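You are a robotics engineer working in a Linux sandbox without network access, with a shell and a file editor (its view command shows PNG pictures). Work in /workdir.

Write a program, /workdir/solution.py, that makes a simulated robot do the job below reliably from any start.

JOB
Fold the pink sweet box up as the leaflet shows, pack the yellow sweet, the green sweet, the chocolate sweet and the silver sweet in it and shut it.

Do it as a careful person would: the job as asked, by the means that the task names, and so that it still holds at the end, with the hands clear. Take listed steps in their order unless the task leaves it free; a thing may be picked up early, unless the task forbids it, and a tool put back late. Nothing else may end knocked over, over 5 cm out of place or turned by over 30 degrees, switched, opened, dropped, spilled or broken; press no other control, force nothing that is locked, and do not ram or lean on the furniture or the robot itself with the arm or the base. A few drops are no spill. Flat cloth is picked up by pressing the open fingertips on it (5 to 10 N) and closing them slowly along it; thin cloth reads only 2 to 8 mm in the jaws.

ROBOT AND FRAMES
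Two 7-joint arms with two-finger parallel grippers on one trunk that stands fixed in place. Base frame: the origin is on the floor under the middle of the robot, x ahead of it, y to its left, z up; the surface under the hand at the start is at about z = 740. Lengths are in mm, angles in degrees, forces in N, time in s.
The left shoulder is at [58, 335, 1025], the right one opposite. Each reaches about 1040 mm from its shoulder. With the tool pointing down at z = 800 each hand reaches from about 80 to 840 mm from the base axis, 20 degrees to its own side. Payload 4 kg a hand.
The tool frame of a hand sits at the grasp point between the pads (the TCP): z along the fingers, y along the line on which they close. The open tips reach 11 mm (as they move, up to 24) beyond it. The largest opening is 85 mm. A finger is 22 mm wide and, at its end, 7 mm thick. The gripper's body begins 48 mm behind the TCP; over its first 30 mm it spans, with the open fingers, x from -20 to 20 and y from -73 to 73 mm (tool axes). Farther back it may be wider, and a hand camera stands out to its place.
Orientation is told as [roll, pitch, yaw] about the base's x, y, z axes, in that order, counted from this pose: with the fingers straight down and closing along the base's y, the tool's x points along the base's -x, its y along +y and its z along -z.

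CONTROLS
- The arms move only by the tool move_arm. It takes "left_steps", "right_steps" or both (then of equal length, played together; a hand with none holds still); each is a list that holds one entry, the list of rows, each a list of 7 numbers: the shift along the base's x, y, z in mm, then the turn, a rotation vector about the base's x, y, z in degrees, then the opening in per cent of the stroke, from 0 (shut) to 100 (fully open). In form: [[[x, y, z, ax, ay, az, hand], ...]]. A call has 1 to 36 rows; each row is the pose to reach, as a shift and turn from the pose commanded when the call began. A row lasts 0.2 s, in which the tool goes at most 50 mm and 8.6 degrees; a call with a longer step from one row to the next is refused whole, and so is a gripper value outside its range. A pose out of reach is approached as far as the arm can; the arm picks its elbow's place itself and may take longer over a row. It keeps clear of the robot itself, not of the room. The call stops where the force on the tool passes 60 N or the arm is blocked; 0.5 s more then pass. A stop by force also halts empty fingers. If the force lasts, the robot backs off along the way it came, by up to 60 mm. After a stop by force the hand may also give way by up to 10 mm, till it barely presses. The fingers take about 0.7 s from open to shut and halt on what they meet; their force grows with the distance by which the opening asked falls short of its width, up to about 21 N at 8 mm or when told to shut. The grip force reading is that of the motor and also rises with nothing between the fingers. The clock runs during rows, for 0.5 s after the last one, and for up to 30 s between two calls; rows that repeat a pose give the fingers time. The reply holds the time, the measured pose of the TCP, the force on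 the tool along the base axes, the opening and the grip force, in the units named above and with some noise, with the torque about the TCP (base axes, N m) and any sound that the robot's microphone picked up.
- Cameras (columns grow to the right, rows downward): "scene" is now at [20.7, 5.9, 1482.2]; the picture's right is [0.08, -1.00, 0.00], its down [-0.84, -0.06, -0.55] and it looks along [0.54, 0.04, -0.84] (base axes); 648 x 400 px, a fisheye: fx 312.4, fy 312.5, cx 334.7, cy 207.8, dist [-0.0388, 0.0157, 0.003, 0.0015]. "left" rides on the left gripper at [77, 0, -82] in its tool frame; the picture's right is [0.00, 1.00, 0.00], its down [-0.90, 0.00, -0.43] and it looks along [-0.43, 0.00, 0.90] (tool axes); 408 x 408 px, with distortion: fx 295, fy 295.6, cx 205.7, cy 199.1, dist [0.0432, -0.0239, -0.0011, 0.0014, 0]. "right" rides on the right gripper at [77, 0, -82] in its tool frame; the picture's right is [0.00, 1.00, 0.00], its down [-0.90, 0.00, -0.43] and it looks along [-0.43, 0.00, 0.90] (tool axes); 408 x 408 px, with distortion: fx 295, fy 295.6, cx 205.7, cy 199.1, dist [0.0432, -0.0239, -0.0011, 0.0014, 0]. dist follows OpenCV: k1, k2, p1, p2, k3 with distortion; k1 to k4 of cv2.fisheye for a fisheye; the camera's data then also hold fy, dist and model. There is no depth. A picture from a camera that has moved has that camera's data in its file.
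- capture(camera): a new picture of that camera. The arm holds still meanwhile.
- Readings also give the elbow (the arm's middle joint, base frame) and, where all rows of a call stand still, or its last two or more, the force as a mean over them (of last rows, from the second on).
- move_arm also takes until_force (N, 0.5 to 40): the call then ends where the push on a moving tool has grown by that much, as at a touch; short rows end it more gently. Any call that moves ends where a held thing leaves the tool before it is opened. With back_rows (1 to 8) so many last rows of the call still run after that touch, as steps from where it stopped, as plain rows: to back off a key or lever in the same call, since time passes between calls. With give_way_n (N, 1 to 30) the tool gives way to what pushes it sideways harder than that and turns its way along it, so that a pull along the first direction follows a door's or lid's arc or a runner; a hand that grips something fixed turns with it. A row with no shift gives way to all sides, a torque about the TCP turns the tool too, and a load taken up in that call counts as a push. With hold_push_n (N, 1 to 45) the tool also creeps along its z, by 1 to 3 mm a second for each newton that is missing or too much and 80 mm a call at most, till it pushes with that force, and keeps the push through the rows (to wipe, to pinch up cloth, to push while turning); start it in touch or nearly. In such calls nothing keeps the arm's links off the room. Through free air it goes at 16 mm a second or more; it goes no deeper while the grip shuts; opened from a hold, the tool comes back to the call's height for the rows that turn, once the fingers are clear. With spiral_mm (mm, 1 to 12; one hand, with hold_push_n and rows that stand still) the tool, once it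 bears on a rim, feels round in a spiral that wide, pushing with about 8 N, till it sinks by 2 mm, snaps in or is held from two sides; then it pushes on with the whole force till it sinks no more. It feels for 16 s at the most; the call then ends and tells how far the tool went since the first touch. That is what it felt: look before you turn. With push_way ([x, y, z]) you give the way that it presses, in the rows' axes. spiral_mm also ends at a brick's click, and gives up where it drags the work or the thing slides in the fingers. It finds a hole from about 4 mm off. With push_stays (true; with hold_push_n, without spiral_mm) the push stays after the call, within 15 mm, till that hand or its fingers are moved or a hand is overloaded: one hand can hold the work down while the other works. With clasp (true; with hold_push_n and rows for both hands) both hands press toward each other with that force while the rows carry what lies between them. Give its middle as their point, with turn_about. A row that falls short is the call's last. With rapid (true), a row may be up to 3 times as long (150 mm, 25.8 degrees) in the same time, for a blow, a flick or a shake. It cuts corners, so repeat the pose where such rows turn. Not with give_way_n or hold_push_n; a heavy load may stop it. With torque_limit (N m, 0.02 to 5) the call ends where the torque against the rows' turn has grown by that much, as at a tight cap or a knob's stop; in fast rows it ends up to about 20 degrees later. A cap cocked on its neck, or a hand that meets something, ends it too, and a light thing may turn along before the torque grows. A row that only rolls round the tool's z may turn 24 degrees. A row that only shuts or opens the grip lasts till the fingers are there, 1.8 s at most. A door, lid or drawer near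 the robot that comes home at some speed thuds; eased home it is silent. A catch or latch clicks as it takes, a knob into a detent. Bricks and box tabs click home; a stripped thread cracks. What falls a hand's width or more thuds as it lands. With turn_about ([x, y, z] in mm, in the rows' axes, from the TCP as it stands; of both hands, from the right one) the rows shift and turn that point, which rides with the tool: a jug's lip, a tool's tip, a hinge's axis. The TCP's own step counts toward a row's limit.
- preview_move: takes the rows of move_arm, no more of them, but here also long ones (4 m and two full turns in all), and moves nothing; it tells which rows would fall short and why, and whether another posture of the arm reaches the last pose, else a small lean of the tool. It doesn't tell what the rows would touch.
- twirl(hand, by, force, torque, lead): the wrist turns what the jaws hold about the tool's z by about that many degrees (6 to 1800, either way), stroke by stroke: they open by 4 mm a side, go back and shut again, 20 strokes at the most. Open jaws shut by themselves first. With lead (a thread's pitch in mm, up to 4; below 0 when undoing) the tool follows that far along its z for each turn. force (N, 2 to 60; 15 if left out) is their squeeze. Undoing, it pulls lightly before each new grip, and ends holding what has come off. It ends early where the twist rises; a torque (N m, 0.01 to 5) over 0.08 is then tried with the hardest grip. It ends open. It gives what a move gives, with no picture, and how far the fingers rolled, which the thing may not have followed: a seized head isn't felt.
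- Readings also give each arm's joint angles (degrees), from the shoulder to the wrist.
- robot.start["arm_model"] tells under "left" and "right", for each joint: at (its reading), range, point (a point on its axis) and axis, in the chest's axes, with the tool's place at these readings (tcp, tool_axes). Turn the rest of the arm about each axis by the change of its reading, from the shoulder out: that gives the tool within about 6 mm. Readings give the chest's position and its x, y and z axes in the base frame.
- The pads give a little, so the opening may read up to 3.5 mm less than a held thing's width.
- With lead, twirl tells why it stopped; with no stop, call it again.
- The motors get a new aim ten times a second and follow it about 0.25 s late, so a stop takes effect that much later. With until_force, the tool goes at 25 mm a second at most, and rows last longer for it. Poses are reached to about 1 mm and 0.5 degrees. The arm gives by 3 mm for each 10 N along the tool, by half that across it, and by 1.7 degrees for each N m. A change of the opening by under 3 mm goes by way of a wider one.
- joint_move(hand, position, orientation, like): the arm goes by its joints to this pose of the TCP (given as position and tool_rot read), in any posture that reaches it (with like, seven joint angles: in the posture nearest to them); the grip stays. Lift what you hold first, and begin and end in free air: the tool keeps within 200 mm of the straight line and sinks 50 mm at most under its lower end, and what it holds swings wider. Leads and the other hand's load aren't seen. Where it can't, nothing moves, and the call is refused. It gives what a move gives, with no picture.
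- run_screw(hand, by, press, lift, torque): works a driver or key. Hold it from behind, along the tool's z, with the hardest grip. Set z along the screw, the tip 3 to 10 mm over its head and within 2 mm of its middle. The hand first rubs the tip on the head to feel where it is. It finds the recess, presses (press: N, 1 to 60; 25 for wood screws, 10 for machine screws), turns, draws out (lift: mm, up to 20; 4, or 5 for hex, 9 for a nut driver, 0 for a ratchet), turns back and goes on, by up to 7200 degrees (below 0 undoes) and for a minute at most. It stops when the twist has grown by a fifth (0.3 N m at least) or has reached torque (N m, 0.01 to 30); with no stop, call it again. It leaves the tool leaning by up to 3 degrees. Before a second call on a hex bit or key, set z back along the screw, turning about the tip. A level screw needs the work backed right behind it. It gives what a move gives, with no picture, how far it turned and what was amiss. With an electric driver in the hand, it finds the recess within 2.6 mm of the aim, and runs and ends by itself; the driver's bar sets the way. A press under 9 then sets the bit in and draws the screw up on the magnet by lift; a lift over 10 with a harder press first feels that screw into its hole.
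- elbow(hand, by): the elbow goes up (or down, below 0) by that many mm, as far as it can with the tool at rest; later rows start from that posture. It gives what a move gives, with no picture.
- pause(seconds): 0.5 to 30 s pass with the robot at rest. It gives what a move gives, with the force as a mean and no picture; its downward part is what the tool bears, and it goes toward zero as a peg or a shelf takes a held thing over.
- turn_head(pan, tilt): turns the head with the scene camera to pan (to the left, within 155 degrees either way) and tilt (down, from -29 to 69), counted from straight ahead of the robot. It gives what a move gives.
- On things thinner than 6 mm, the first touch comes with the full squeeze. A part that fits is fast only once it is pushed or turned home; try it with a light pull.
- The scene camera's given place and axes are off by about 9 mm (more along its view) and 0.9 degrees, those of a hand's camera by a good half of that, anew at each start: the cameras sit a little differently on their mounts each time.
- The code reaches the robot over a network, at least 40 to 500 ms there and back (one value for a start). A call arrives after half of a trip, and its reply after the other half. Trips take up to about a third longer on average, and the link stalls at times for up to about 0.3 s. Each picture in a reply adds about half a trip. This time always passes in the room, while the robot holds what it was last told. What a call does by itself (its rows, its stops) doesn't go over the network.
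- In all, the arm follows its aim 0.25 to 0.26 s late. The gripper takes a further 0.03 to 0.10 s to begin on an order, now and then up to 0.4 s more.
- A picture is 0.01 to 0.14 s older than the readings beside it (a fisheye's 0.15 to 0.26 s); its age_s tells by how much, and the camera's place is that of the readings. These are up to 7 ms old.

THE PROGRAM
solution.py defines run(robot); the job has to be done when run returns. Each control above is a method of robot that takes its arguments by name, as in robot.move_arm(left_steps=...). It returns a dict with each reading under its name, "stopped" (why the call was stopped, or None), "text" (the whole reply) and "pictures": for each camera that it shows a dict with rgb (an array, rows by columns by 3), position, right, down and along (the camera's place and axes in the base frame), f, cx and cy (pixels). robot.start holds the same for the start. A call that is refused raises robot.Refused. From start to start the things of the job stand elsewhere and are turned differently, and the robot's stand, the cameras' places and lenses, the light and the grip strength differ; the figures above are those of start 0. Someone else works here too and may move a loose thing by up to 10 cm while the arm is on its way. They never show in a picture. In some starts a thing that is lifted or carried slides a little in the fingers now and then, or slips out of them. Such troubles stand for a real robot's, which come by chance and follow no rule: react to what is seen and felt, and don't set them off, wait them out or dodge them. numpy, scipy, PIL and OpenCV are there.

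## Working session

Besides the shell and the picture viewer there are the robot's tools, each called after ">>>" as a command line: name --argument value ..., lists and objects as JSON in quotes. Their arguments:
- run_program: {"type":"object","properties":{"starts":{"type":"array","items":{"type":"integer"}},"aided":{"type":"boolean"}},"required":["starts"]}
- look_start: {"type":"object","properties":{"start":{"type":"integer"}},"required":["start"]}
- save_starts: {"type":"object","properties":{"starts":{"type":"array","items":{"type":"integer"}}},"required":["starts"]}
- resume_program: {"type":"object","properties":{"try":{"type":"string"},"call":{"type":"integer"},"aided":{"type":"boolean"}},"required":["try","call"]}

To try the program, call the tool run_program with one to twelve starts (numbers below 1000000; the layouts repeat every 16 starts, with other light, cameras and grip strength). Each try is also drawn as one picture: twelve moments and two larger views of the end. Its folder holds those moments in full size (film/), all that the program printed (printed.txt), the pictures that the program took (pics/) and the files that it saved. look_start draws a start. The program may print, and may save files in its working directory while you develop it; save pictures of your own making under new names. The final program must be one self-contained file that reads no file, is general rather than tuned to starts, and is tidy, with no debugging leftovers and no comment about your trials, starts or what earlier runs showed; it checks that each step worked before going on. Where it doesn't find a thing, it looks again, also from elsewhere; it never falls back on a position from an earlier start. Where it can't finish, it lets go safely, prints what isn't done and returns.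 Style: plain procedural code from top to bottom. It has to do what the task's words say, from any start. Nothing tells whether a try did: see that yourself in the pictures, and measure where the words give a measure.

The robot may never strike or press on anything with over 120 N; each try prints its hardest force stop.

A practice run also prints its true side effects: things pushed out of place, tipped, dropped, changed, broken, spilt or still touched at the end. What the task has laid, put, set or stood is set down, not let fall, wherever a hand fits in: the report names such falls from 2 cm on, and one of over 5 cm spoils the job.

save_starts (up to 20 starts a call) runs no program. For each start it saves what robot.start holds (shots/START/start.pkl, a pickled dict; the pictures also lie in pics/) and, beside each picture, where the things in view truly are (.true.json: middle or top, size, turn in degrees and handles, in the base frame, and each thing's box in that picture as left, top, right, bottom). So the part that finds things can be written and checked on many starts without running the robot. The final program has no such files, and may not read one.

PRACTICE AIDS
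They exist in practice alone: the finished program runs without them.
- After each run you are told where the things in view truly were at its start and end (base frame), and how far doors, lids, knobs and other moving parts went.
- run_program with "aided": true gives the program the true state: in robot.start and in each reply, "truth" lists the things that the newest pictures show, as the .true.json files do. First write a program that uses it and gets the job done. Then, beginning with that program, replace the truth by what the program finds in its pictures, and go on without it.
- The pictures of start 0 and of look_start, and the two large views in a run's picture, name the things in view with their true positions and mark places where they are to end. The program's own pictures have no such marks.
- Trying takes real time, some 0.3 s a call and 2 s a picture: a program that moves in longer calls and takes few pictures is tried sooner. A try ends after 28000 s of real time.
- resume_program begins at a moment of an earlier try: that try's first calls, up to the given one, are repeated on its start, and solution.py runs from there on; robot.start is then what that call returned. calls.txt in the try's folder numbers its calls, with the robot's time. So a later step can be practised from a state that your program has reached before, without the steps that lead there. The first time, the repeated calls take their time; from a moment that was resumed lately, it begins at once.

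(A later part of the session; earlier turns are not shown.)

```bash
cd /workdir && ls && cat build.sh && wc -l src/* && cat src/a_head.py src/b_vision.py
```

```text
__pycache__
build.sh
dev
pics
runs
shots
solution.py
src
start0
tmp
#!/bin/bash
cd /workdir; cat src/*.py > solution.py; for x in "$@"; do cat src/$x.txt >> solution.py; done; python3 -m py_compile solution.py && wc -l solution.py
  118 src/a_head.py
  254 src/b_vision.py
  269 src/c_move.py
  250 src/d_fold.py
   85 src/debug.txt
  124 src/e_pack.py
   89 src/f_shut.py
    1 src/x1.txt
   21 src/x2.txt
   18 src/x3.txt
    1 src/x4.txt
   16 src/x5.txt
   40 src/z_run.py
 1286 total
"""Fold the pink sweet box, pack the four sweets in it and shut it.

Box frame: the origin is on the table under the middle of the box's base, v points to the
front wall, u to the side away from the robot, z up.  Lengths in mm, angles in degrees.
"""
import cv2
import numpy as np
from scipy.optimize import least_squares
from scipy.spatial.transform import Rotation

TABLE = 740.0
UP = np.array([0.0, 0.0, 1.0])
HANDS = ('left', 'right')
SHOULDERS = {'left': np.array([60, 335, 1025]), 'right': np.array([60, -335, 1025])}
FINGERS_DOWN = np.diag([-1.0, 1.0, -1.0])
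HALF_FINGER = 11.8
ENDS = {'near': -1, 'far': 1}

# A shape: outline, the turns that tell it apart, the heights between which it shows its colour
# and the ways to grip it (turn, width).
SWEETS = {
    'yellow': ([21 * np.array([np.cos(a), np.sin(a)]) for a in np.arange(24) * np.pi / 12], [0], (12, 15),
               [(a, 42) for a in range(0, 180, 15)]),
    'green': ([(-23, 17), (23, 17), (23, -17), (-23, -17)], range(0, 180, 3), (16, 22), [(0, 34), (90, 46)]),
    'chocolate': ([(-20, 20), (20, 20), (20, -20), (-20, -20)], range(0, 90, 3), (18, 22), [(0, 40), (90, 40)]),
    'silver': ([(-22.8, 15.4), (10.3, 15.4), (22.8, -15.4), (-10.3, -15.4)], range(0, 180, 3), (21, 21),
               [(0, 31), (-68, 31)])}
ON_EDGE = ([(-20, 9), (20, 9), (20, -9), (-20, -9)], range(0, 180, 6), (33, 38), [(0, 18), (90, 44)])
SLOTS = {'yellow': (33, -31), 'green': (-33, -30), 'chocolate': (-33, 27), 'silver': (33, 26)}

NOW = {}        # the robot, the box's place (x, y, yaw) and the place chosen for the work
READ = {}       # the newest readings
AIM = {}        # hand: commanded position, rotation and opening
MOUNT = {}      # camera: measured error of its mount (shift, turn) in its own axes
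WOOD = {}       # camera: the table's colour in its pictures
FOLDS = {}      # panel: the angle at which it stands
UNSURE = set()  # panels whose angle is known only roughly
PACKED = []     # the sweets that lie in their slots


class Failed(Exception):
    """A step did not work, also when tried again."""


def cs(angle):
    return np.array([np.cos(np.radians(angle)), np.sin(np.radians(angle))])


def turn(*rotvec):
    return Rotation.from_rotvec(np.array(rotvec, float), degrees=True).as_matrix()


def wrap(angle, period=360):
    return (angle + period / 2) % period - period / 2


def to_world(points, place=None):
    x, y, yaw = NOW['place'] if place is None else place
    return np.asarray(points, float) @ turn(0, 0, yaw).T + [x, y, TABLE]


def to_box(points):
    x, y, yaw = NOW['place']
    return (np.asarray(points, float) - [x, y, TABLE]) @ turn(0, 0, yaw)


# ---------------------------------------------------------------- the box's shape

def both_halves(half):
    return half + [(-u, v) for u, v in reversed(half)]


def along_outline(corners, spacing=5.0):
    corners = np.array(corners, float)
    return np.vstack([np.linspace(a, b, int(np.linalg.norm(b - a) / spacing) + 1, endpoint=False)
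                      for a, b in zip(corners, np.roll(corners, -1, axis=0))])


def panel_list():
    """Each panel of the flat blank: name, parent's index, point on its hinge, way out, outline."""
    panels = [
        ('base', None, (0, 0), (0, 1), both_halves([(91.5, -76.5), (91.5, 76.5)])),
        ('front', 0, (0, 76.5), (0, 1), both_halves([(91.8, 76.5), (91.8, 127.6)])),
        ('top', 1, (0, 127.6), (0, 1), both_halves([(89, 127.6), (89, 134.4)])),
        ('inner', 2, (0, 134.4), (0, 1), both_halves(
            [(89, 134.4), (86, 182.5), (69, 182.5), (66, 185.5), (35, 185.5), (32, 182.5)])),
        ('back', 0, (0, -76.5), (0, -1), both_halves([(91.5, -76.5), (91.5, -127.6)])),
        ('lid', 4, (0, -127.6), (0, -1), both_halves([(87.5, -127.6), (87.5, -271.4)])),
        ('flap', 5, (0, -271.4), (0, -1), both_halves([(82, -271.4), (70.5, -313.6)]))]
    wing = [(87.5, -134), (102, -141), (117, -159), (128.8, -181), (128.8, -247), (87.5, -263.5)]
    ear = [(94, 73.2), (140.7, 73.2), (140.7, 112), (131, 131.5), (94, 131.5)]
    for end, s in ENDS.items():
        side = len(panels)
        panels.append((end + ' side', 0, (s * 91.5, 0), (s, 0),
                       [(s * 91.5, -73.2), (s * 142.6, -73.2), (s * 142.6, 73.2), (s * 91.5, 73.2)]))
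        panels.append((end + ' front ear', side, (0, 73.2), (0, 1), [(s * u, v) for u, v in ear]))
        panels.append((end + ' back ear', side, (0, -73.2), (0, -1), [(s * u, -v) for u, v in ear]))
        panels.append((end + ' wing', 5, (s * 87.5, 0), (s, 0), [(s * u, v) for u, v in wing]))
    return [(*panel[:4], along_outline(panel[4])) for panel in panels]


PANELS = panel_list()


def box_faces(folds):
    """Name and outline, in the box frame, of both faces of every panel at these fold angles."""
    frames, faces = [], []
    for name, parent, hinge, way, outline in PANELS:
        rot, shift = (np.eye(3), np.zeros(3)) if parent is None else frames[parent]
        hinge = np.array([*hinge, 1.0])
        fold = turn(*np.cross([*way, 0], UP) * folds.get(name, 0))
        rot, shift = rot @ fold, shift + rot @ (hinge - fold @ hinge)
        frames.append((rot, shift))
        for z in (0.0, 2.0):
            faces.append((name, np.c_[outline, np.full(len(outline), z)] @ rot.T + shift))
    return faces


# ---------------------------------------------------------------- pictures

def look(camera):
    """A new picture, with its colours told as differences from the table's wood."""
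    view = dict(NOW['robot'].capture(camera=camera)['pictures'][camera], camera=camera)
    logs = np.log(cv2.GaussianBlur(view['rgb'].astype(np.float32), (0, 0), 0.7) + 4)
    colour = np.dstack([logs[..., 0] - logs[..., 1], logs[..., 2] - logs[..., 1], logs[..., 1]])
    red, blue, light = colour.transpose(2, 0, 1)
    brown = (red > 0.05) & (red < 0.6) & (blue < -0.18) & (blue > -0.7) & (light > 3.5)
    if brown.mean() > 0.1 or camera not in WOOD:
        WOOD[camera] = np.median(colour[brown], axis=0)
    view['colour'] = colour - WOOD[camera]
    red, blue, light = view['colour'].transpose(2, 0, 1)
    view['wood'] = (abs(red) < 0.15) & (blue < 0.17) & (blue > -0.3) & (light > -1.3)
    view['pink'] = (red > -0.07) & (red < 0.33) & (blue > 0.23) & (light > -1.0)
    view['blobs'] = cv2.connectedComponents(view['pink'].astype(np.uint8))[1]
    return view


def project(view, points, mount=None):
    """Pixels of points that are given in the base frame."""
    mount = MOUNT.get(view['camera'], np.zeros(6)) if mount is None else mount
    axes = np.array([view['right'], view['down'], view['along']])
    seen = ((np.asarray(points, float) - view['position']) @ axes.T - mount[:3]) @ turn(*mount[3:])
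    x, y, z = np.moveaxis(seen, -1, 0)
    k = view['dist']
    if view['model'] == 'fisheye':
        radius = np.hypot(x, y) + 1e-9
        t = np.arctan2(radius, z)
        scale = t * (1 + k[0] * t ** 2 + k[1] * t ** 4 + k[2] * t ** 6 + k[3] * t ** 8) / radius
        a, b = x * scale, y * scale
    else:
        x, y = x / np.maximum(z, 5), y / np.maximum(z, 5)
        r2 = np.minimum(x * x + y * y, 1.2)
        scale = 1 + k[0] * r2 + k[1] * r2 ** 2 + k[4] * r2 ** 3
        a = x * scale + 2 * k[2] * x * y + k[3] * (r2 + 2 * x * x)
        b = y * scale + 2 * k[3] * x * y + k[2] * (r2 + 2 * y * y)
    return np.stack([view['f'] * a + view['cx'], view['fy'] * b + view['cy']], axis=-1)


def sample(image, pixels, outside=0):
    pixels = np.clip(pixels, -1e4, 1e4).astype(np.float32)
    return cv2.remap(image.astype(np.float32), pixels[..., 0], pixels[..., 1], cv2.INTER_LINEAR,
                     borderValue=(outside,) * 3)


def grid(xs, ys, z):
    x, y = np.meshgrid(xs, ys, indexing='ij')
    return np.dstack([x, y, np.full(x.shape, float(z))])


def silhouette(view, outlines):
    mask = np.zeros(view['wood'].shape, np.uint8)
    for pixels in outlines:
        cv2.fillPoly(mask, [np.clip(pixels * 8, -1e5, 1e5).round().astype(np.int32)], 1, shift=3)
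    return mask


def edge_matches(view, faces, place, reach):
    """Points of the box's silhouette, the card-to-wood edge seen near each, and its normal."""
    outlines = [project(view, to_world(points, place)) for _, points in faces]
    mask = silhouette(view, outlines)
    sure = [i for i, (name, _) in enumerate(faces) if name not in UNSURE]
    rough = silhouette(view, [p for i, p in enumerate(outlines) if i not in sure])
    points = np.vstack([faces[i][1] for i in sure])
    pixels = np.vstack([outlines[i] for i in sure])
    before, after = (np.vstack([np.roll(outlines[i], k, axis=0) for i in sure]) for k in (1, -1))
    normal = (after - before)[:, ::-1] * [1, -1]
    normal /= np.linalg.norm(normal, axis=1, keepdims=True) + 1e-9
    straight = abs(((pixels - before) * normal).sum(1)) < 0.1 * np.linalg.norm(pixels - before, axis=1)
    covered = sample(mask, pixels[:, None] + normal[:, None] * [[-2.0], [2.0]], 1) > 0.5
    normal[covered[:, 1]] *= -1
    steps = np.arange(-reach - 6, reach + 7)
    lines = pixels[:, None] + normal[:, None] * steps[:, None]
    pink, wood, blue = (sample(im, lines) for im in (view['pink'], view['wood'], view['colour'][..., 1]))
    usable = straight & (covered[:, 0] != covered[:, 1]) & (sample(rough, lines).max(1) == 0)
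    matches = []
    for i in np.flatnonzero(usable):
        starts = 6 + np.flatnonzero((wood[i, 6:-6] >= 0.5) & (wood[i, 5:-7] < 0.5))
        starts = [j for j in starts if wood[i, j + 1:j + 5].min() > 0.5 and pink[i, j - 6:j].sum() > 1.5]
        if starts:
            j = min(starts, key=lambda j: abs(steps[j]))
            inside, outside = blue[i, j - 4:j - 2].mean(), blue[i, j + 2:j + 4].mean()
            if inside - outside > 0.15:
                share = np.clip((blue[i, j - 2:j + 2] - outside) / (inside - outside), 0, 1)
                edge = pixels[i] + normal[i] * (steps[j] - 2.5 + share.sum())
                matches.append([*points[i], *edge, *normal[i]])
    return np.array(matches).reshape(-1, 7)


def fit_box(views, place, reaches=(12, 6, 4), calibrate=False):
    """The box's place that best explains its edges, and how many edge points agree with it.

    With calibrate, the errors of the cameras' mounts are measured along with it.
    """
    faces = box_faces(FOLDS)
    cameras = sorted({view['camera'] for view in views}) if calibrate else []
    values = np.concatenate([place] + [MOUNT.get(camera, np.zeros(6)) for camera in cameras])
    prior = np.r_[place, np.zeros(6 * len(cameras))]
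    spread = np.r_[10, 10, 3, [6, 6, 6, 0.7, 0.7, 0.7] * len(cameras)]

    def misses(values, matches):
        mounts = dict(zip(cameras, values[3:].reshape(-1, 6)))
        parts = [(values - prior) / spread]
        for view, m in zip(views, matches):
            pixels = project(view, to_world(m[:, :3], values[:3]), mounts.get(view['camera']))
            parts.append(((pixels - m[:, 3:5]) * m[:, 5:]).sum(1))
        return np.concatenate(parts)

    for reach in reaches:
        matches = [edge_matches(view, faces, values[:3], reach if view['camera'] in HANDS else reach // 3 + 2)
                   for view in views]
        result = least_squares(misses, values, args=(matches,), loss='soft_l1', x_scale=spread)
        values = result.x
        MOUNT.update(zip(cameras, values[3:].reshape(-1, 6)))
    return values[:3], int((abs(result.fun[len(values):]) < 2).sum())


def mismatch(views, place, folds):
    """Share of the box's area in these pictures that contradicts this place and these folds."""
    faces = box_faces(folds)
    wrong = area = 0
    for view in views:
        mask = silhouette(view, [project(view, to_world(points, place)) for _, points in faces]) > 0
        touched = np.bincount(view['blobs'][mask], minlength=view['blobs'].max() + 1) > 0
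        pink = view['pink'] & touched[view['blobs']]
        wrong += (mask & view['wood']).sum() + (pink & ~mask).sum()
        area += (mask & (view['wood'] | pink)).sum()
    return (wrong + 1) / (area + 1)


def measure_fold(views, name, angles):
    """The one of these angles at which the pictures show this panel; it is kept in FOLDS."""
    FOLDS[name] = float(min(angles, key=lambda a: mismatch(views, NOW['place'], {**FOLDS, name: a})))
    return FOLDS[name]


def search_box(view, yaws):
    """The box's rough place from the scene picture alone, or None."""
    ground = grid(np.arange(100, 1000, 5), np.arange(-900, 700, 5), TABLE)
    pink = sample(view['pink'] & (view['colour'][..., 2] > -0.3), project(view, ground)) > 0.5
    pink = cv2.morphologyEx(pink.astype(np.uint8), cv2.MORPH_OPEN, np.ones((5, 5), np.uint8))
    count, blobs, stats, _ = cv2.connectedComponentsWithStats(pink)
    if count < 2 or stats[1:, 4].max() < 300:
        return None
    middle = ground[blobs == 1 + stats[1:, 4].argmax()].mean(axis=0)
    points = np.vstack([p for _, p in box_faces(FOLDS)[::2]])[::6]
    vote = cv2.GaussianBlur(view['pink'].astype(np.float32) - view['wood'], (0, 0), 2)
    shifts = grid(np.arange(-100, 101, 10), np.arange(-100, 101, 10), 0).reshape(-1, 1, 3)
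    guesses = []
    for yaw in yaws:
        turned = points @ turn(0, 0, yaw).T
        origins = shifts + middle - turned.mean(axis=0) * [1, 1, 0]
        scores = sample(vote, project(view, origins + turned)).mean(axis=1)
        guesses.append((scores.max(), *origins[scores.argmax(), 0, :2], yaw))
    best = max(guesses)
    rival = max((g for g in guesses if abs(wrap(g[3] - best[3])) > 90), default=best)
    places = [fit_box([view], np.array(g[1:]), (24, 12, 6))[0] for g in {best, rival}]
    place = min(places, key=lambda place: mismatch([view], place, FOLDS))
    return place if mismatch([view], place, FOLDS) < 0.3 else None


def working_place(view):
    """A place for the box that both arms reach well and that has free table around it."""
    xs, ys = np.arange(0, 1100, 5), np.arange(-900, 700, 5)
    blank = silhouette(view, [project(view, to_world(points)) for _, points in box_faces(FOLDS)])
    free = view['wood'] | (cv2.dilate(blank, np.ones((5, 5), np.uint8)) > 0)
    free = (sample(free, project(view, grid(xs, ys, TABLE))) > 0.5).astype(np.uint8)
    free = cv2.morphologyEx(free, cv2.MORPH_CLOSE, np.ones((3, 3), np.uint8))
    room = 5 * (cv2.distanceTransform(free, cv2.DIST_L2, 5) - cv2.distanceTransform(1 - free, cv2.DIST_L2, 5))
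    needed = along_outline([(-168, -260), (-168, 130), (-95, 215), (95, 215), (150, 130), (195, 40),
                            (195, -260), (60, -350), (-60, -350)], 15)
    origins = grid(np.arange(300, 700, 5), np.arange(-300, 50, 5), 0).reshape(-1, 3)[:, :2]
    cells = (origins[:, None] + needed - [xs[0], ys[0]]) / 5
    clear = np.minimum(sample(room, cells[..., ::-1]), 16)
    reach = np.linalg.norm(origins[:, None] + [[140, 80], [30, -35]] - SHOULDERS['left'][:2], axis=2).max(axis=1)
    score = (clear.min(axis=1) + clear.mean(axis=1) - 0.01 * np.maximum(reach - 660, 0) ** 2
             - 0.1 * np.linalg.norm(origins - [480, -170], axis=1))
    return np.r_[origins[score.argmax()], 0.0]


def sweet_pixels(view, colour):
    red, blue, light = view['colour'].transpose(2, 0, 1)
    warm = red + blue / 2
    return {'yellow': (blue < -0.3) & (red > -0.25) & (light > -0.5),
            'green': (red < -0.28) & (blue < 0.05) & (light > -0.5),
            'chocolate': (warm > 0.07) & (blue > 0.04) & (blue < 0.31) & (red + blue < 0.42) & (abs(light + 0.8) < 0.6),
            'silver': (red < -0.1) & (blue > 0.18) & (light > 0.1),
            'cream': (warm < -0.06) & (red > -0.28) & (abs(blue - 0.05) < 0.17) & (light > -0.1),
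            'grey': (red < -0.14) & (blue > 0.22) & (light > -0.5)}[colour]


def match_shape(view, pixels, shape, middle, radius, taken):
    """How well (0 to 1), where (x, y) and at which turn these pixels show a shape near middle."""
    outline, yaws, (low, high), _ = shape
    cell = max(1, radius / 130)
    steps = np.arange(-radius, radius, cell)
    ground = grid(middle[0] + steps, middle[1] + steps, TABLE + high)
    seen = project(view, ground)
    image = sample(pixels, seen)
    free = cv2.blur(sample(sweet_pixels(view, 'grey'), seen), (int(150 / cell),) * 2) < (0.1 if radius > 200 else 0.3)
    for spot in taken:
        free &= np.linalg.norm(ground[..., :2] - spot[:2], axis=2) > 24
    to_camera = view['position'] - [*middle[:2], TABLE + low]
    half = int(48 / cell)
    best = (0.0, np.array(middle[:2]), 0)
    for yaw in yaws:
        top = np.array(outline) @ turn(0, 0, yaw)[:2, :2].T
        corners = np.vstack([top, top + (high - low) * to_camera[:2] / to_camera[2]])[:, ::-1] / cell + half
        inside = np.zeros((2 * half + 1,) * 2, np.uint8)
        cv2.fillConvexPoly(inside, cv2.convexHull((corners * 8).round().astype(np.int32)), 1, shift=3)
        around = (cv2.distanceTransform(1 - inside, cv2.DIST_L2, 5) < 9 / cell) & (inside == 0)
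        score = free * cv2.filter2D(image, -1, inside / inside.sum() - around / around.sum())
        peak = np.unravel_index(score.argmax(), score.shape)
        if score[peak] > best[0]:
            best = (float(score[peak]), ground[peak][:2], yaw)
    return best


def match_sweet(view, name, middle, radius):
    """Score, place, turn and shape of a sweet: the right way up, else upside down or on its edge."""
    taken = [to_world([*SLOTS[other], 0]) for other in PACKED if other != name]
    own = sweet_pixels(view, name)
    under = sweet_pixels(view, 'cream') if name in ('chocolate', 'silver') else own
    best = (*match_shape(view, own, SWEETS[name], middle, radius, taken), SWEETS[name])
    if best[0] < 0.7:
        for pixels, shape in ((under, SWEETS[name]), (np.maximum(0.5 * own, under), ON_EDGE)):
            score, spot, yaw = match_shape(view, pixels, shape, middle, radius, taken)
            if score - 0.1 > best[0]:
                best = (score - 0.1, spot, yaw, shape)
    return best


def best_grip(view, name, spot, yaw, shape, failed):
    """Bearing of the hand, width of the sweet and spare opening for the grip with the most room."""
    walls = np.vstack([along_outline(both_halves([(u, -v), (u, v)]), 3) for u, v in ((89, 67), (93, 78))])
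    things = [NOW['place'][:2] + walls @ turn(0, 0, NOW['place'][2])[:2, :2].T]
    for other in SWEETS.keys() - {name}:
        score, place, turned, (outline, *_) = match_sweet(view, other, spot, 130)
        if score > 0.45 and np.linalg.norm(place - spot) > 15:
            things.append(place + along_outline(outline, 3) @ turn(0, 0, turned)[:2, :2].T)
    things = np.vstack(things) - spot

    def merit(grip):
        bearing, width, spare = grip
        x, y = abs(things @ turn(0, 0, bearing)[:2, :2]).T
        room = np.maximum(x - HALF_FINGER, y - (width + spare) / 2 - 7).min()
        failures = sum(abs(wrap(bearing - other, 180)) < 25 for other in failed)
        return min(room, 4) + min(room, 0) + spare / 6 - abs(bearing - 80) / 60 - width / 8 - 1.5 * failures

    return max(((45 + wrap(yaw + a - 45, 180), width, spare) for a, width in shape[3] for spare in (8, 11, 15)),
               key=merit)
```

```bash
cd /workdir && cat src/c_move.py src/d_fold.py
```

```text
# ---------------------------------------------------------------- moving the hands

def measured(hand):
    angles = Rotation.from_euler('xyz', READ[hand + '_tool_rot'], degrees=True)
    return np.array(READ[hand + '_position'], float), angles.as_matrix() @ FINGERS_DOWN


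def resync(hand):
    AIM[hand] = (*measured(hand), AIM[hand][2])


def tip_length(opening):
    return 24 - 13 * (opening / 100) ** 2


def tip(hand):
    """Where the middle of the fingertips is, in the box frame."""
    position, rot = measured(hand)
    return to_box(position + rot[:, 2] * tip_length(AIM[hand][2]))


def force(hand):
    return np.array(READ[hand + '_wrist_force']) @ turn(0, 0, NOW['place'][2])


def world_pose(point, camera, opening=0, tilt=np.eye(3)):
    """Fingertips down at a point of the base frame, the hand's camera toward this bearing."""
    rot = tilt @ turn(0, 0, camera + 180) @ FINGERS_DOWN
    return np.asarray(point, float) - rot[:, 2] * tip_length(opening), rot, opening


def pose(u, v, z, camera, lean=0, opening=0, lean_u=0):
    """Fingertips at a point of the box frame, the hand leaning toward +v and toward +u."""
    tilt = turn(0, 0, NOW['place'][2]) @ turn(-lean, lean_u, 0)
    return world_pose(to_world([u, v, z]), camera, opening, tilt)


def least_lean(hand, goal, most):
    """The least lean at which the pose goal(lean) keeps the wrist far enough from its shoulder."""
    for lean in range(most):
        position, rot, _ = goal(lean)
        if np.linalg.norm(position - 280 * rot[:, 2] - SHOULDERS[hand]) > 262:
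            return lean
    return most


def shifted(hand, du=0, dv=0, dz=0):
    position, rot, opening = AIM[hand]
    return position + turn(0, 0, NOW['place'][2]) @ [du, dv, dz], rot, opening


def compliance(hand):
    """How far the tool gives for each newton (mm/N), from the arm's posture."""
    model = NOW['robot'].start['arm_model'][hand]
    position, tool = measured(hand)
    rot, shift = np.array(READ['chest axes']).T, np.array(READ['chest position'])
    levers = []
    for point, axis, zero, angle in zip(model['point'], model['axis'], model['at'],
                                        READ[hand + '_joint angles']):
        point, axis = rot @ point + shift, rot @ axis
        levers.append(np.cross(axis, position - point))
        swing = turn(*axis * (angle - zero))
        rot, shift = swing @ rot, swing @ (shift - point) + point
    levers = np.array(levers)
    joints = np.diag([1.1e-6] * 4 + [1.8e-6] * 3)
    return levers.T @ joints @ levers + 0.18 * np.outer(tool[:, 2], tool[:, 2]) + 0.12 * np.eye(3)


def pushing(hand, goal, push):
    """The pose to command so that the hand, held up at goal, pushes with this force (box frame)."""
    return goal[0] + compliance(hand) @ turn(0, 0, NOW['place'][2]) @ push, goal[1], goal[2]


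def turn_between(a, b):
    return Rotation.from_matrix(b[1] @ a[1].T).as_rotvec(degrees=True)


def rows_between(start, goal, step):
    """Poses for each hand that lead from start to goal in steps that a row can take."""
    count = int(np.ceil(max(max(1, np.linalg.norm(goal[h][0] - start[h][0]) / step,
                                np.linalg.norm(turn_between(start[h], goal[h])) / 8) for h in goal)))
    return [{h: (start[h][0] + (goal[h][0] - start[h][0]) * share,
                 turn(*turn_between(start[h], goal[h]) * share) @ start[h][1], goal[h][2]) for h in goal}
            for share in np.arange(1, count + 1) / count]


def move(step=45, hold=0, left=None, right=None, **options):
    """Lead the hands through a pose or a list of poses; True if a touch ended the move early."""
    paths = {hand: path if isinstance(path, list) else [path]
             for hand, path in zip(HANDS, (left, right)) if path is not None}
    rows = [AIM]
    for i in range(max(map(len, paths.values()))):
        rows += rows_between(rows[-1], {hand: path[min(i, len(path) - 1)] for hand, path in paths.items()}, step)
    rows = rows[1:] + rows[-1:] * hold
    for _ in range(12):
        far = any(np.linalg.norm(turn_between(AIM[h], row[h])) > 165 for row in rows[:36] for h in paths)
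        batch = rows[:20 if far else 36]
        steps = {h + '_steps': [[[float(x) for x in (*(row[h][0] - AIM[h][0]),
                                                     *turn_between(AIM[h], row[h]), row[h][2])]
                                 for row in batch]] for h in paths}
        READ.update(NOW['robot'].move_arm(**steps, **options))
        AIM.update(batch[-1])
        if 'click' in READ['text']:
            NOW['clicked'] = True
        done = len(batch)
        for hand in paths:
            if hand + ' hand out of reach' in READ['text']:
                if np.linalg.norm(measured(hand)[0] - AIM[hand][0]) > 3:
                    resync(hand)
        if READ['stopped']:
            for hand in paths:
                resync(hand)
            if 'left the tool' in READ['text'] and not NOW.get('carrying'):
                done = int(READ['text'].split('stopped in row ')[1].split()[0])
            elif 'until_force' in options:
                return True
            else:
                raise Failed('a move was stopped (%s)' % READ['stopped'])
        if done >= len(rows):
            return False
        rows = rows_between(AIM, rows[done], 45) + rows[done + 1:]
    raise Failed('a move did not get to its end')


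def go(hand, path, step=45, hold=0, **options):
    return move(step, hold, **{hand: path}, **options)


def go_by_joints(hand, goal, like=None):
    """Move in free air to an absolute pose, which also makes AIM exact again."""
    angles = Rotation.from_matrix(goal[1] @ FINGERS_DOWN).as_euler('xyz', degrees=True)
    READ.update(NOW['robot'].joint_move(
        hand=hand, position=[float(x) for x in goal[0]], orientation=[float(a) for a in angles],
        like=like or [float(a) for a in READ[hand + '_joint angles']]))
    AIM[hand] = (goal[0], goal[1], AIM[hand][2])


def press_down(hand, newtons, height):
    """Lower the shut fingers onto the card and leave them pressing; False if it isn't at this height."""
    touched = go(hand, shifted(hand, dz=height - 6 - tip(hand)[2]), 4, until_force=3)
    if not touched or abs(tip(hand)[2] - height) > 6:
        return False
    way = compliance(hand) @ -UP
    way /= np.linalg.norm(way)
    go(hand, AIM[hand], hold=7, hold_push_n=float(-newtons * way[2]), push_stays=True,
       push_way=[float(x) for x in way])
    return True


def lift_off(hand, height=90):
    """Take the pressure off without dragging the card, and draw the hand back to this height."""
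    position, rot, opening = AIM[hand]
    unloaded = position + compliance(hand) @ READ[hand + '_wrist_force']
    go(hand, [(unloaded, rot, opening), (unloaded + 12 * UP, rot, opening)], 8, hold=1)
    resync(hand)
    go(hand, (AIM[hand][0] + rot[:, 2] / rot[2, 2] * max(1, height - tip(hand)[2]), rot, opening))
    go_by_joints(hand, AIM[hand])


# ---------------------------------------------------------------- finding the box and laying it right

def park(opening=0):
    move(left=world_pose([400, 230, 1020], 90, opening), right=world_pose([400, -430, 1020], -90, opening))


def get_ready():
    """Bring both hands into postures from which they can turn freely over the table."""
    NOW['robot'].turn_head(pan=-8, tilt=55)
    move(left=(np.array([420.0, 200, 1050]), *AIM['left'][1:]),
         right=(np.array([420.0, -250, 1050]), *AIM['right'][1:]))
    go_by_joints('left', world_pose([420, 200, 1030], 90), [-30, 30, -20, 90, 10, 70, -90])
    go_by_joints('right', world_pose([420, -300, 1030], -90), [30, 30, -20, 90, 10, 70, -130])


def survey():
    """Find the flat blank, measure the cameras' mounts on it and choose the working place."""
    for pan in (-8, -30, 15, -8):
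        NOW['robot'].turn_head(pan=pan, tilt=55)
        park(100)
        MOUNT.clear()
        views = [look('scene')]
        place = search_box(views[0], range(-180, 180, 6))
        if place is None:
            continue
        middle = to_world([0, -60, 0], place)
        for height, left, right in ((220, 90, -90), (180, 0, 0), (90, 80, -90)):
            move(left=world_pose(middle + [0, 140, height], left, 100),
                 right=world_pose(middle + [0, -140, height], right, 100))
            views += [look('left'), look('right')]
        place = fit_box(views[:5], place, (36, 16), calibrate=True)[0]
        place = fit_box(views, place, (10, 5, 4), calibrate=True)[0]
        if max(mismatch([view], place, FOLDS) for view in views) < 0.15:
            NOW['place'] = place
            NOW['home'] = working_place(views[0])
            return
    raise Failed('the flat box was not found')


def locate(*cameras):
    """Look where the box is now; gives the pictures and how far it lies from where it was."""
    views = [look(camera) for camera in ('scene', *cameras)]
    before = NOW['place']
    place = fit_box(views, before)[0]
    if mismatch(views[:1], place, FOLDS) > 0.12:
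        guess = search_box(views[0], before[2] + np.arange(-60, 61, 6))
        if guess is not None:
            place = min(place, fit_box(views, guess)[0], key=lambda p: mismatch(views, p, FOLDS))
    if mismatch(views, place, FOLDS) > 0.35:
        raise Failed('the box is not to be seen as it should be')
    NOW['place'] = place
    return views, distance(place, before)


def inspect(hand, name, angles):
    """Look at which of these angles a panel stands, and whether the held box has crept."""
    views = [look('scene'), look(hand)]
    UNSURE.add(name)
    measure_fold(views, name, angles)
    NOW['place'] = fit_box(views, NOW['place'])[0]
    return measure_fold(views, name, angles)


def distance(place, other):
    return np.linalg.norm(place[:2] - other[:2]) + 2.5 * abs(wrap(place[2] - other[2]))


def slide_blank():
    """Slide the flat blank to the working place between two fingertips in corners of its outline."""
    corners = {'left': ([-95, 143.3], [-1, 1], 90), 'right': ([121.5, -143.3], [1, -0.5], -90)}
    for _ in range(6):
        start, home = NOW['place'], NOW['home']
        if distance(start, home) < 12:
            return
        change = np.r_[home[:2] - start[:2], np.clip(wrap(home[2] - start[2]), -45, 45)]

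        def in_corners(*stops):
            return {hand: [world_pose(to_world([*np.add(corner, np.multiply(way, out)), z], start + share * change),
                                      camera + start[2] + share * change[2]) for out, z, share in stops]
                    for hand, (corner, way, camera) in corners.items()}

        move(**in_corners((10, 130, 0)))
        if locate(*HANDS)[1] > 8:
            continue
        move(**in_corners((8, 12, 0)))
        move(3, hold=1, **in_corners((8, -1.5, 0), (-1, -1.5, 0)))
        move(10, hold=2, **in_corners(*[(-1, -1.5, share) for share in np.linspace(0, 1, 13)[1:]]))
        move(4, **in_corners((7, -1, 1), (7, 10, 1)))
        move(**in_corners((7, 130, 1)))
        NOW['place'] = start + change
        locate(*HANDS)
    raise Failed('the box could not be slid to a free place')


def hold_box(hand, spot, lean, newtons, other):
    """Press the box on the table at a spot (u, v, z), the other hand waiting at its pose other."""
    camera = 90 if hand == 'left' else -90
    free = HANDS[hand == 'left']
    for _ in range(4):
        move(**{hand: pose(*spot[:2], 100, camera, lean), free: pose(*other)})
        if locate(hand)[1] > 8:
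            continue
        height = spot[2] + HALF_FINGER * abs(cs(lean)[1])
        go(hand, pose(*spot[:2], height + 10, camera, lean), 30)
        if press_down(hand, newtons, height) and locate(*HANDS)[1] < 8:
            return
        lift_off(hand)
    raise Failed('the box could not be held down')


# ---------------------------------------------------------------- folding

def straight(length):
    """Where the edge of a plain panel is (outward, up) at a fold angle, less a way back along it."""
    return lambda angle, back=0: (length - back) * cs(angle)


def hooked(angle, back=0):
    """The same for the wall top and the inner wall, which share the bend and lift the front wall a little."""
    front = min(8, angle / 4) * np.clip((160 - angle) / 60, 0, 1)
    inner = min(angle / 2, max(14, angle - 150))
    return 51.1 * (cs(front) - [1, 0]) + 6.8 * cs(front + angle - inner) + (48.1 - back) * cs(front + angle)


def meet_edge(hand, hinge, way, length, camera, push, lean=0):
    """Slide the shut fingers along the table till they push on a panel's edge.

    Gives a function for the pose at which the fingers' side is at (outward, up) from the
    hinge, shifted by dv along v, and pushes with the given force.
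    """
    out = np.r_[way, 0.0]

    def at(x, z, fx=0, fz=0, dv=0):
        point = np.r_[hinge[0], hinge[1] + dv, z + 6 * abs(cs(lean)[1])] + out * (x + HALF_FINGER)
        return pushing(hand, pose(*point, camera, lean), fx * out + fz * UP)

    go(hand, at(length + 10, 10), 25)
    go(hand, [at(length + 10, 0, 0, -5), at(length + 1, 0, -3, -5), at(length, 0, -push, -5),
              at(length, 0, -push, -2)], 3, hold=3)
    for i in range(3):
        felt, found = force(hand), (tip(hand)[:2] - hinge) @ way - HALF_FINGER
        if (felt @ out > push - 2 and felt[2] < 3.5) or found < length - 6 or i == 2:
            break
        go(hand, pushing(hand, AIM[hand], (felt @ out - push) * out + (felt[2] - 1.5) * UP), hold=3)
    lag = (to_box(AIM[hand][0]) - to_box(at(found, 0, -felt @ out)[0])) @ out
    offset = found - length if abs(found - length) < 6 else 0
    return lambda x, z, fx=0, fz=0, dv=0: at(x + offset + lag * min(1, abs(fx) / 6), z, fx, fz, dv)


def lifting_arc(at, shape, top, push):
    """Poses that raise an edge by friction while the fingers keep pushing on it."""
    poses = []
    for angle in np.r_[1.5, 4, 8:top + 1:5.5]:
        (c, s), rub = cs(angle), min(3, angle / 5)
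        poses.append(at(*shape(angle), -push * c - rub * s, -0.6 * push * s + rub * c))
    return poses


def crease(hand, name, hinge, way, length, camera, end, squeeze, shape=None, lean=0, push=12, dv=0):
    """Raise a flat panel and bend it over to the angle end, from which it springs back part of the way.

    A first stroke lifts the edge off the table; a second one, dv aside, gets behind the panel.
    """
    shape = shape or straight(length)
    rest = 0.6 * end - 8

    def behind(angle, load=3):
        c, s = cs(angle)
        if angle <= 90:
            x, z = shape(angle)
            return at(x + 1, max(2, z - 13), -load - 7 * c * c, 1.5 * c, dv)
        x, z = shape(angle, 10)
        return at(x + s, z + 1 - c, -load * s, load * c, dv)

    for harder in (0, 2, 3, 1, 3):
        at = meet_edge(hand, hinge, way, length, camera, push + harder, lean)
        go(hand, lifting_arc(at, shape, 47, push + harder), hold=1)
        again = [at(length - 2, length * 0.6), at(length + 6, length * 0.4)]
        again += [at(length + 6, z, dv=dv) for z in (3, 2)]
        go(hand, again + [behind(a) for a in (8, 8, 8, *range(14, min(110, end) + 1, 6))], 15, hold=1)
        go(hand, [behind(a, 3 + (squeeze - 3) * max(0, a - 140) / max(1, end - 140))
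                  for a in (*range(117, end, 7), end)], hold=5)
        away = [at(x, z, dv=dv) for x, z in ((14, length - 8), (25, length + 25), (50, 100))]
        go(hand, [behind(a, 0) for a in range(end, 90, -14)] + away)
        if inspect(hand, name, (rest, 0.55 * rest, 0.25 * rest, 0)) == rest:
            return
    raise Failed('the %s could not be folded' % name)


def fold_side(end, hand, v):
    ears = (end + ' front ear', end + ' back ear')
    FOLDS.update(dict.fromkeys(ears, -37))
    UNSURE.update(ears)
    crease(hand, end + ' side', (ENDS[end] * 91.5, v), (ENDS[end], 0), 51, 0, 162, 24)


def fold_sides():
    """Fold both sides up; the right hand is left holding the box."""
    hold_box('left', (0, 40, 2), 30, 35, (150, -50, 100, 0))
    fold_side('far', 'right', -30)
    go('right', [pose(100, -120, 120, 0), pose(0, -150, 120, -90)])
    lift_off('left')
    go('left', pose(-60, 140, 110, 45))
    hold_box('right', (0, -30, 2), -30, 35, (-150, 60, 100, 0))
    fold_side('near', 'left', 40)
    go('left', [pose(-110, 110, 110, 0), pose(-60, 150, 110, 90)])


def turn_ear(hand, end, wall):
    """Sweep an ear of a standing side round its upright crease, well into the box."""
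    su, sv = ENDS[end], 1 if wall == 'front' else -1

    def behind(angle, z=15):
        c, s = cs(angle)
        along, normal = np.array([-su * s, sv * c]), np.array([su * c, sv * s])
        u, v = [su * 92, sv * 73.2] + 40 * along + normal * (10 * abs(c) + 11 * abs(s))
        lean = least_lean(hand, lambda a: pose(u, v, 15, 90 * sv, lean_u=a), 15)
        return pose(u, v, z, 90 * sv, lean_u=lean)

    for _ in range(3):
        go(hand, [behind(-66, 80), behind(-66)], 30)
        go(hand, [behind(a) for a in (*range(-50, 150, 12), 150)], hold=2)
        go(hand, [behind(a) for a in (*range(150, 60, -15), 55)] + [behind(55, 110)])
        if inspect(hand, '%s %s ear' % (end, wall), (81, -37)) > 0:
            return
    raise Failed('the %s %s ear could not be turned in' % (end, wall))


def fork(v, z, width, lean):
    """Open fingers astride the front wall, the outer pad's end at (v, z)."""
    c, s = cs(lean)
    return pose(0, v - width / 2 * c, z + width / 2 * s, 0, lean, float(np.clip(width / 0.85, 0, 100)))


def lift_front_wall():
    """Bend the front wall up far enough for a finger to get under it."""
    for _ in range(3):
        go('left', [pose(0, 175, 90, 90), pose(0, 170, 20, 90)])
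        at = meet_edge('left', (0, 76.5), (0, 1), 52, 90, 10)
        go('left', lifting_arc(at, straight(52), 54, 10), hold=1)
        go('left', [at(50, 31), at(60, 21)], 15)
        go('left', pose(0, 170, 90, 90))
        if inspect('left', 'front', (22, 0)) > 0:
            return
    raise Failed('the front wall could not be raised')


def roll_front_wall(start):
    """Raise the front wall from the angle start with one finger and turn the inner wall down with the other."""
    def under_wall(angle):
        if angle < 60:
            return [77.5, 1] + 51.1 * cs(angle) - 15 * cs(60)
        return [77.5, 1] + 36 * cs(angle)

    def over_inner_wall(angle):
        c, s = cs(angle)
        v, z = [69.7 - s, 52 + c] - np.interp(angle, [0, 60], [37, 43]) * cs(angle)
        lean = np.interp(angle, [-20, 0, 60], [30, 25, 0])
        width = (77.5 - v) / cs(lean)[0]
        return pushing('left', fork(77.5, z - width * cs(lean)[1], width, lean), [0, -2, -4 * c])

    v, z = under_wall(start)
    go('left', [fork(v + 30, 95, 85, 30), fork(v + 25, 45, 85, 30), fork(v + 8, z + 1.5, 85, 30)], 25)
    go('left', [pushing('left', fork(*under_wall(a), 85, 30), [0, -4, 0]) for a in range(start, 91, 5)], hold=1)
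    go('left', [over_inner_wall(a) for a in range(-20, 66, 5)], 8, hold=1)


def pinch_front_wall():
    """Pinch the inner wall at its lower edge and draw it up a little, till its tabs are over their slots.

    Then ease the pinch and stroke the wall down, which sends the tabs home.
    """
    for low in (11, 10, 9):
        if READ['left_gripper_width'] > 40:
            return
        go('left', fork(77.5, low, 28, 0), 8, hold=2)
        go('left', shifted('left', dz=np.clip(low - tip('left')[2], -6, 2)), hold=1)
        for v, rise in ((69, 0), (71, 3), (72, 6), (73, 9), (74, 11)):
            go('left', pose(0, v, low + rise, 0), hold=3)
            if READ['left_gripper_width'] < 11:
                go('left', pose(0, tip('left')[1] - 1, 5, 0, 0, 10), 3, hold=4)
                return


def fold_front():
    locate('left')
    for end in ENDS:
        turn_ear('left', end, 'front')
    go('left', pose(0, 200, 80, 90))
    crease('left', 'top', (0, 127.6), (0, 1), 54.9, 90, 145, 4, hooked)
    lift_front_wall()
    FOLDS.update({'near side': 90, 'far side': 90, 'near front ear': 90, 'far front ear': 90})
    NOW['clicked'] = False
    for start in (18, 40, 40, 40, 40):
        roll_front_wall(start)
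        pinch_front_wall()
        opening = min(100, READ['left_gripper_width'] / 0.85 + 35)
        go('left', (*shifted('left', dz=1)[:2], opening), hold=2)
        go('left', [shifted('left', dz=80), pose(0, 130, 120, 90)])
        FOLDS.update(top=87, inner=93)
        if inspect('left', 'front', (90, 70, 50, 25)) == 90:
            go('left', pose(0, 73, 65, 90))
            go('left', pose(0, 73, 47, 90), 3, hold=2)
            go('left', pose(0, 73, 110, 90))
            if NOW['clicked']:
                break
    else:
        raise Failed('the front wall did not lock')
    UNSURE.intersection_update({'near back ear', 'far back ear'})
    lift_off('right')


def fold_back_ears():
    hold_box('left', (0, 0, 2), 20, 35, (0, -150, 100, -90))
    for end in ENDS:
        turn_ear('right', end, 'back')
    go('right', pose(60, -240, 100, -90))
    lift_off('left', 110)


def crease_lid():
    """Crease the wings square.  The flap keeps some spring: that is what holds the lid shut."""
    hold_box('left', (0, -150, 2), 25, 35, (140, -250, 100, 0))
    for end, s in (('far', 1), ('near', -1)):
        lean = -least_lean('right', lambda a: pose(s * 148, -195, 3, 0, -a), 36)
        go('right', [pose(s * 50, -280, 100, 0, lean), pose(s * 146, -235, 80, 0, lean)])
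        crease('right', end + ' wing', (s * 87.5, -195), (s, 0), 40, 0, 168, 12, lean=lean, push=15, dv=-30)
    go('right', [pose(-50, -330, 90, 0), pose(0, -340, 50, -90)])
    crease('right', 'flap', (0, -271.4), (0, -1), 42.2, -90, 98, 3)
    lift_off('left', 110)


def way_back(angle):
    """Direction (v, z) of a panel of the back that has been turned up by this angle in all."""
    return cs(angle) * [-1, 1]


def raise_back_wall():
    """Swing the back wall and the lid up by the near wing; they settle leaning back."""
    def on_wing(angle, opening, out=0):
        v, z = [-76.5, 1] + 137 * way_back(angle) + 10 * way_back(angle + 90) + out * way_back(angle + 60)
        return (*pose(-87, v, z, -90, angle - 30)[:2], opening)

    UNSURE.add('lid')
    for _ in range(3):
        hold_box('left', (45, -15, 2), 25, 25, (0, -340, 150, -90))
        start = FOLDS.get('back', 0)
        go('right', [on_wing(start, 35, 90), on_wing(start, 35)], 25)
        go('right', on_wing(start, 0), hold=1)
        go('right', [on_wing(a, 0) for a in np.arange(75, start, -3)[::-1]], hold=2)
        go('right', [on_wing(a, 0) for a in range(70, 34, -5)], hold=1)
        go('right', on_wing(35, 35), hold=1)
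        go('right', on_wing(35, 35, 90), 25)
        go('right', pose(0, -400, 250, -90))
        lift_off('left', 110)
        if inspect('right', 'back', range(0, 50, 4)) > 18:
            return
    raise Failed('the back wall could not be raised')
```

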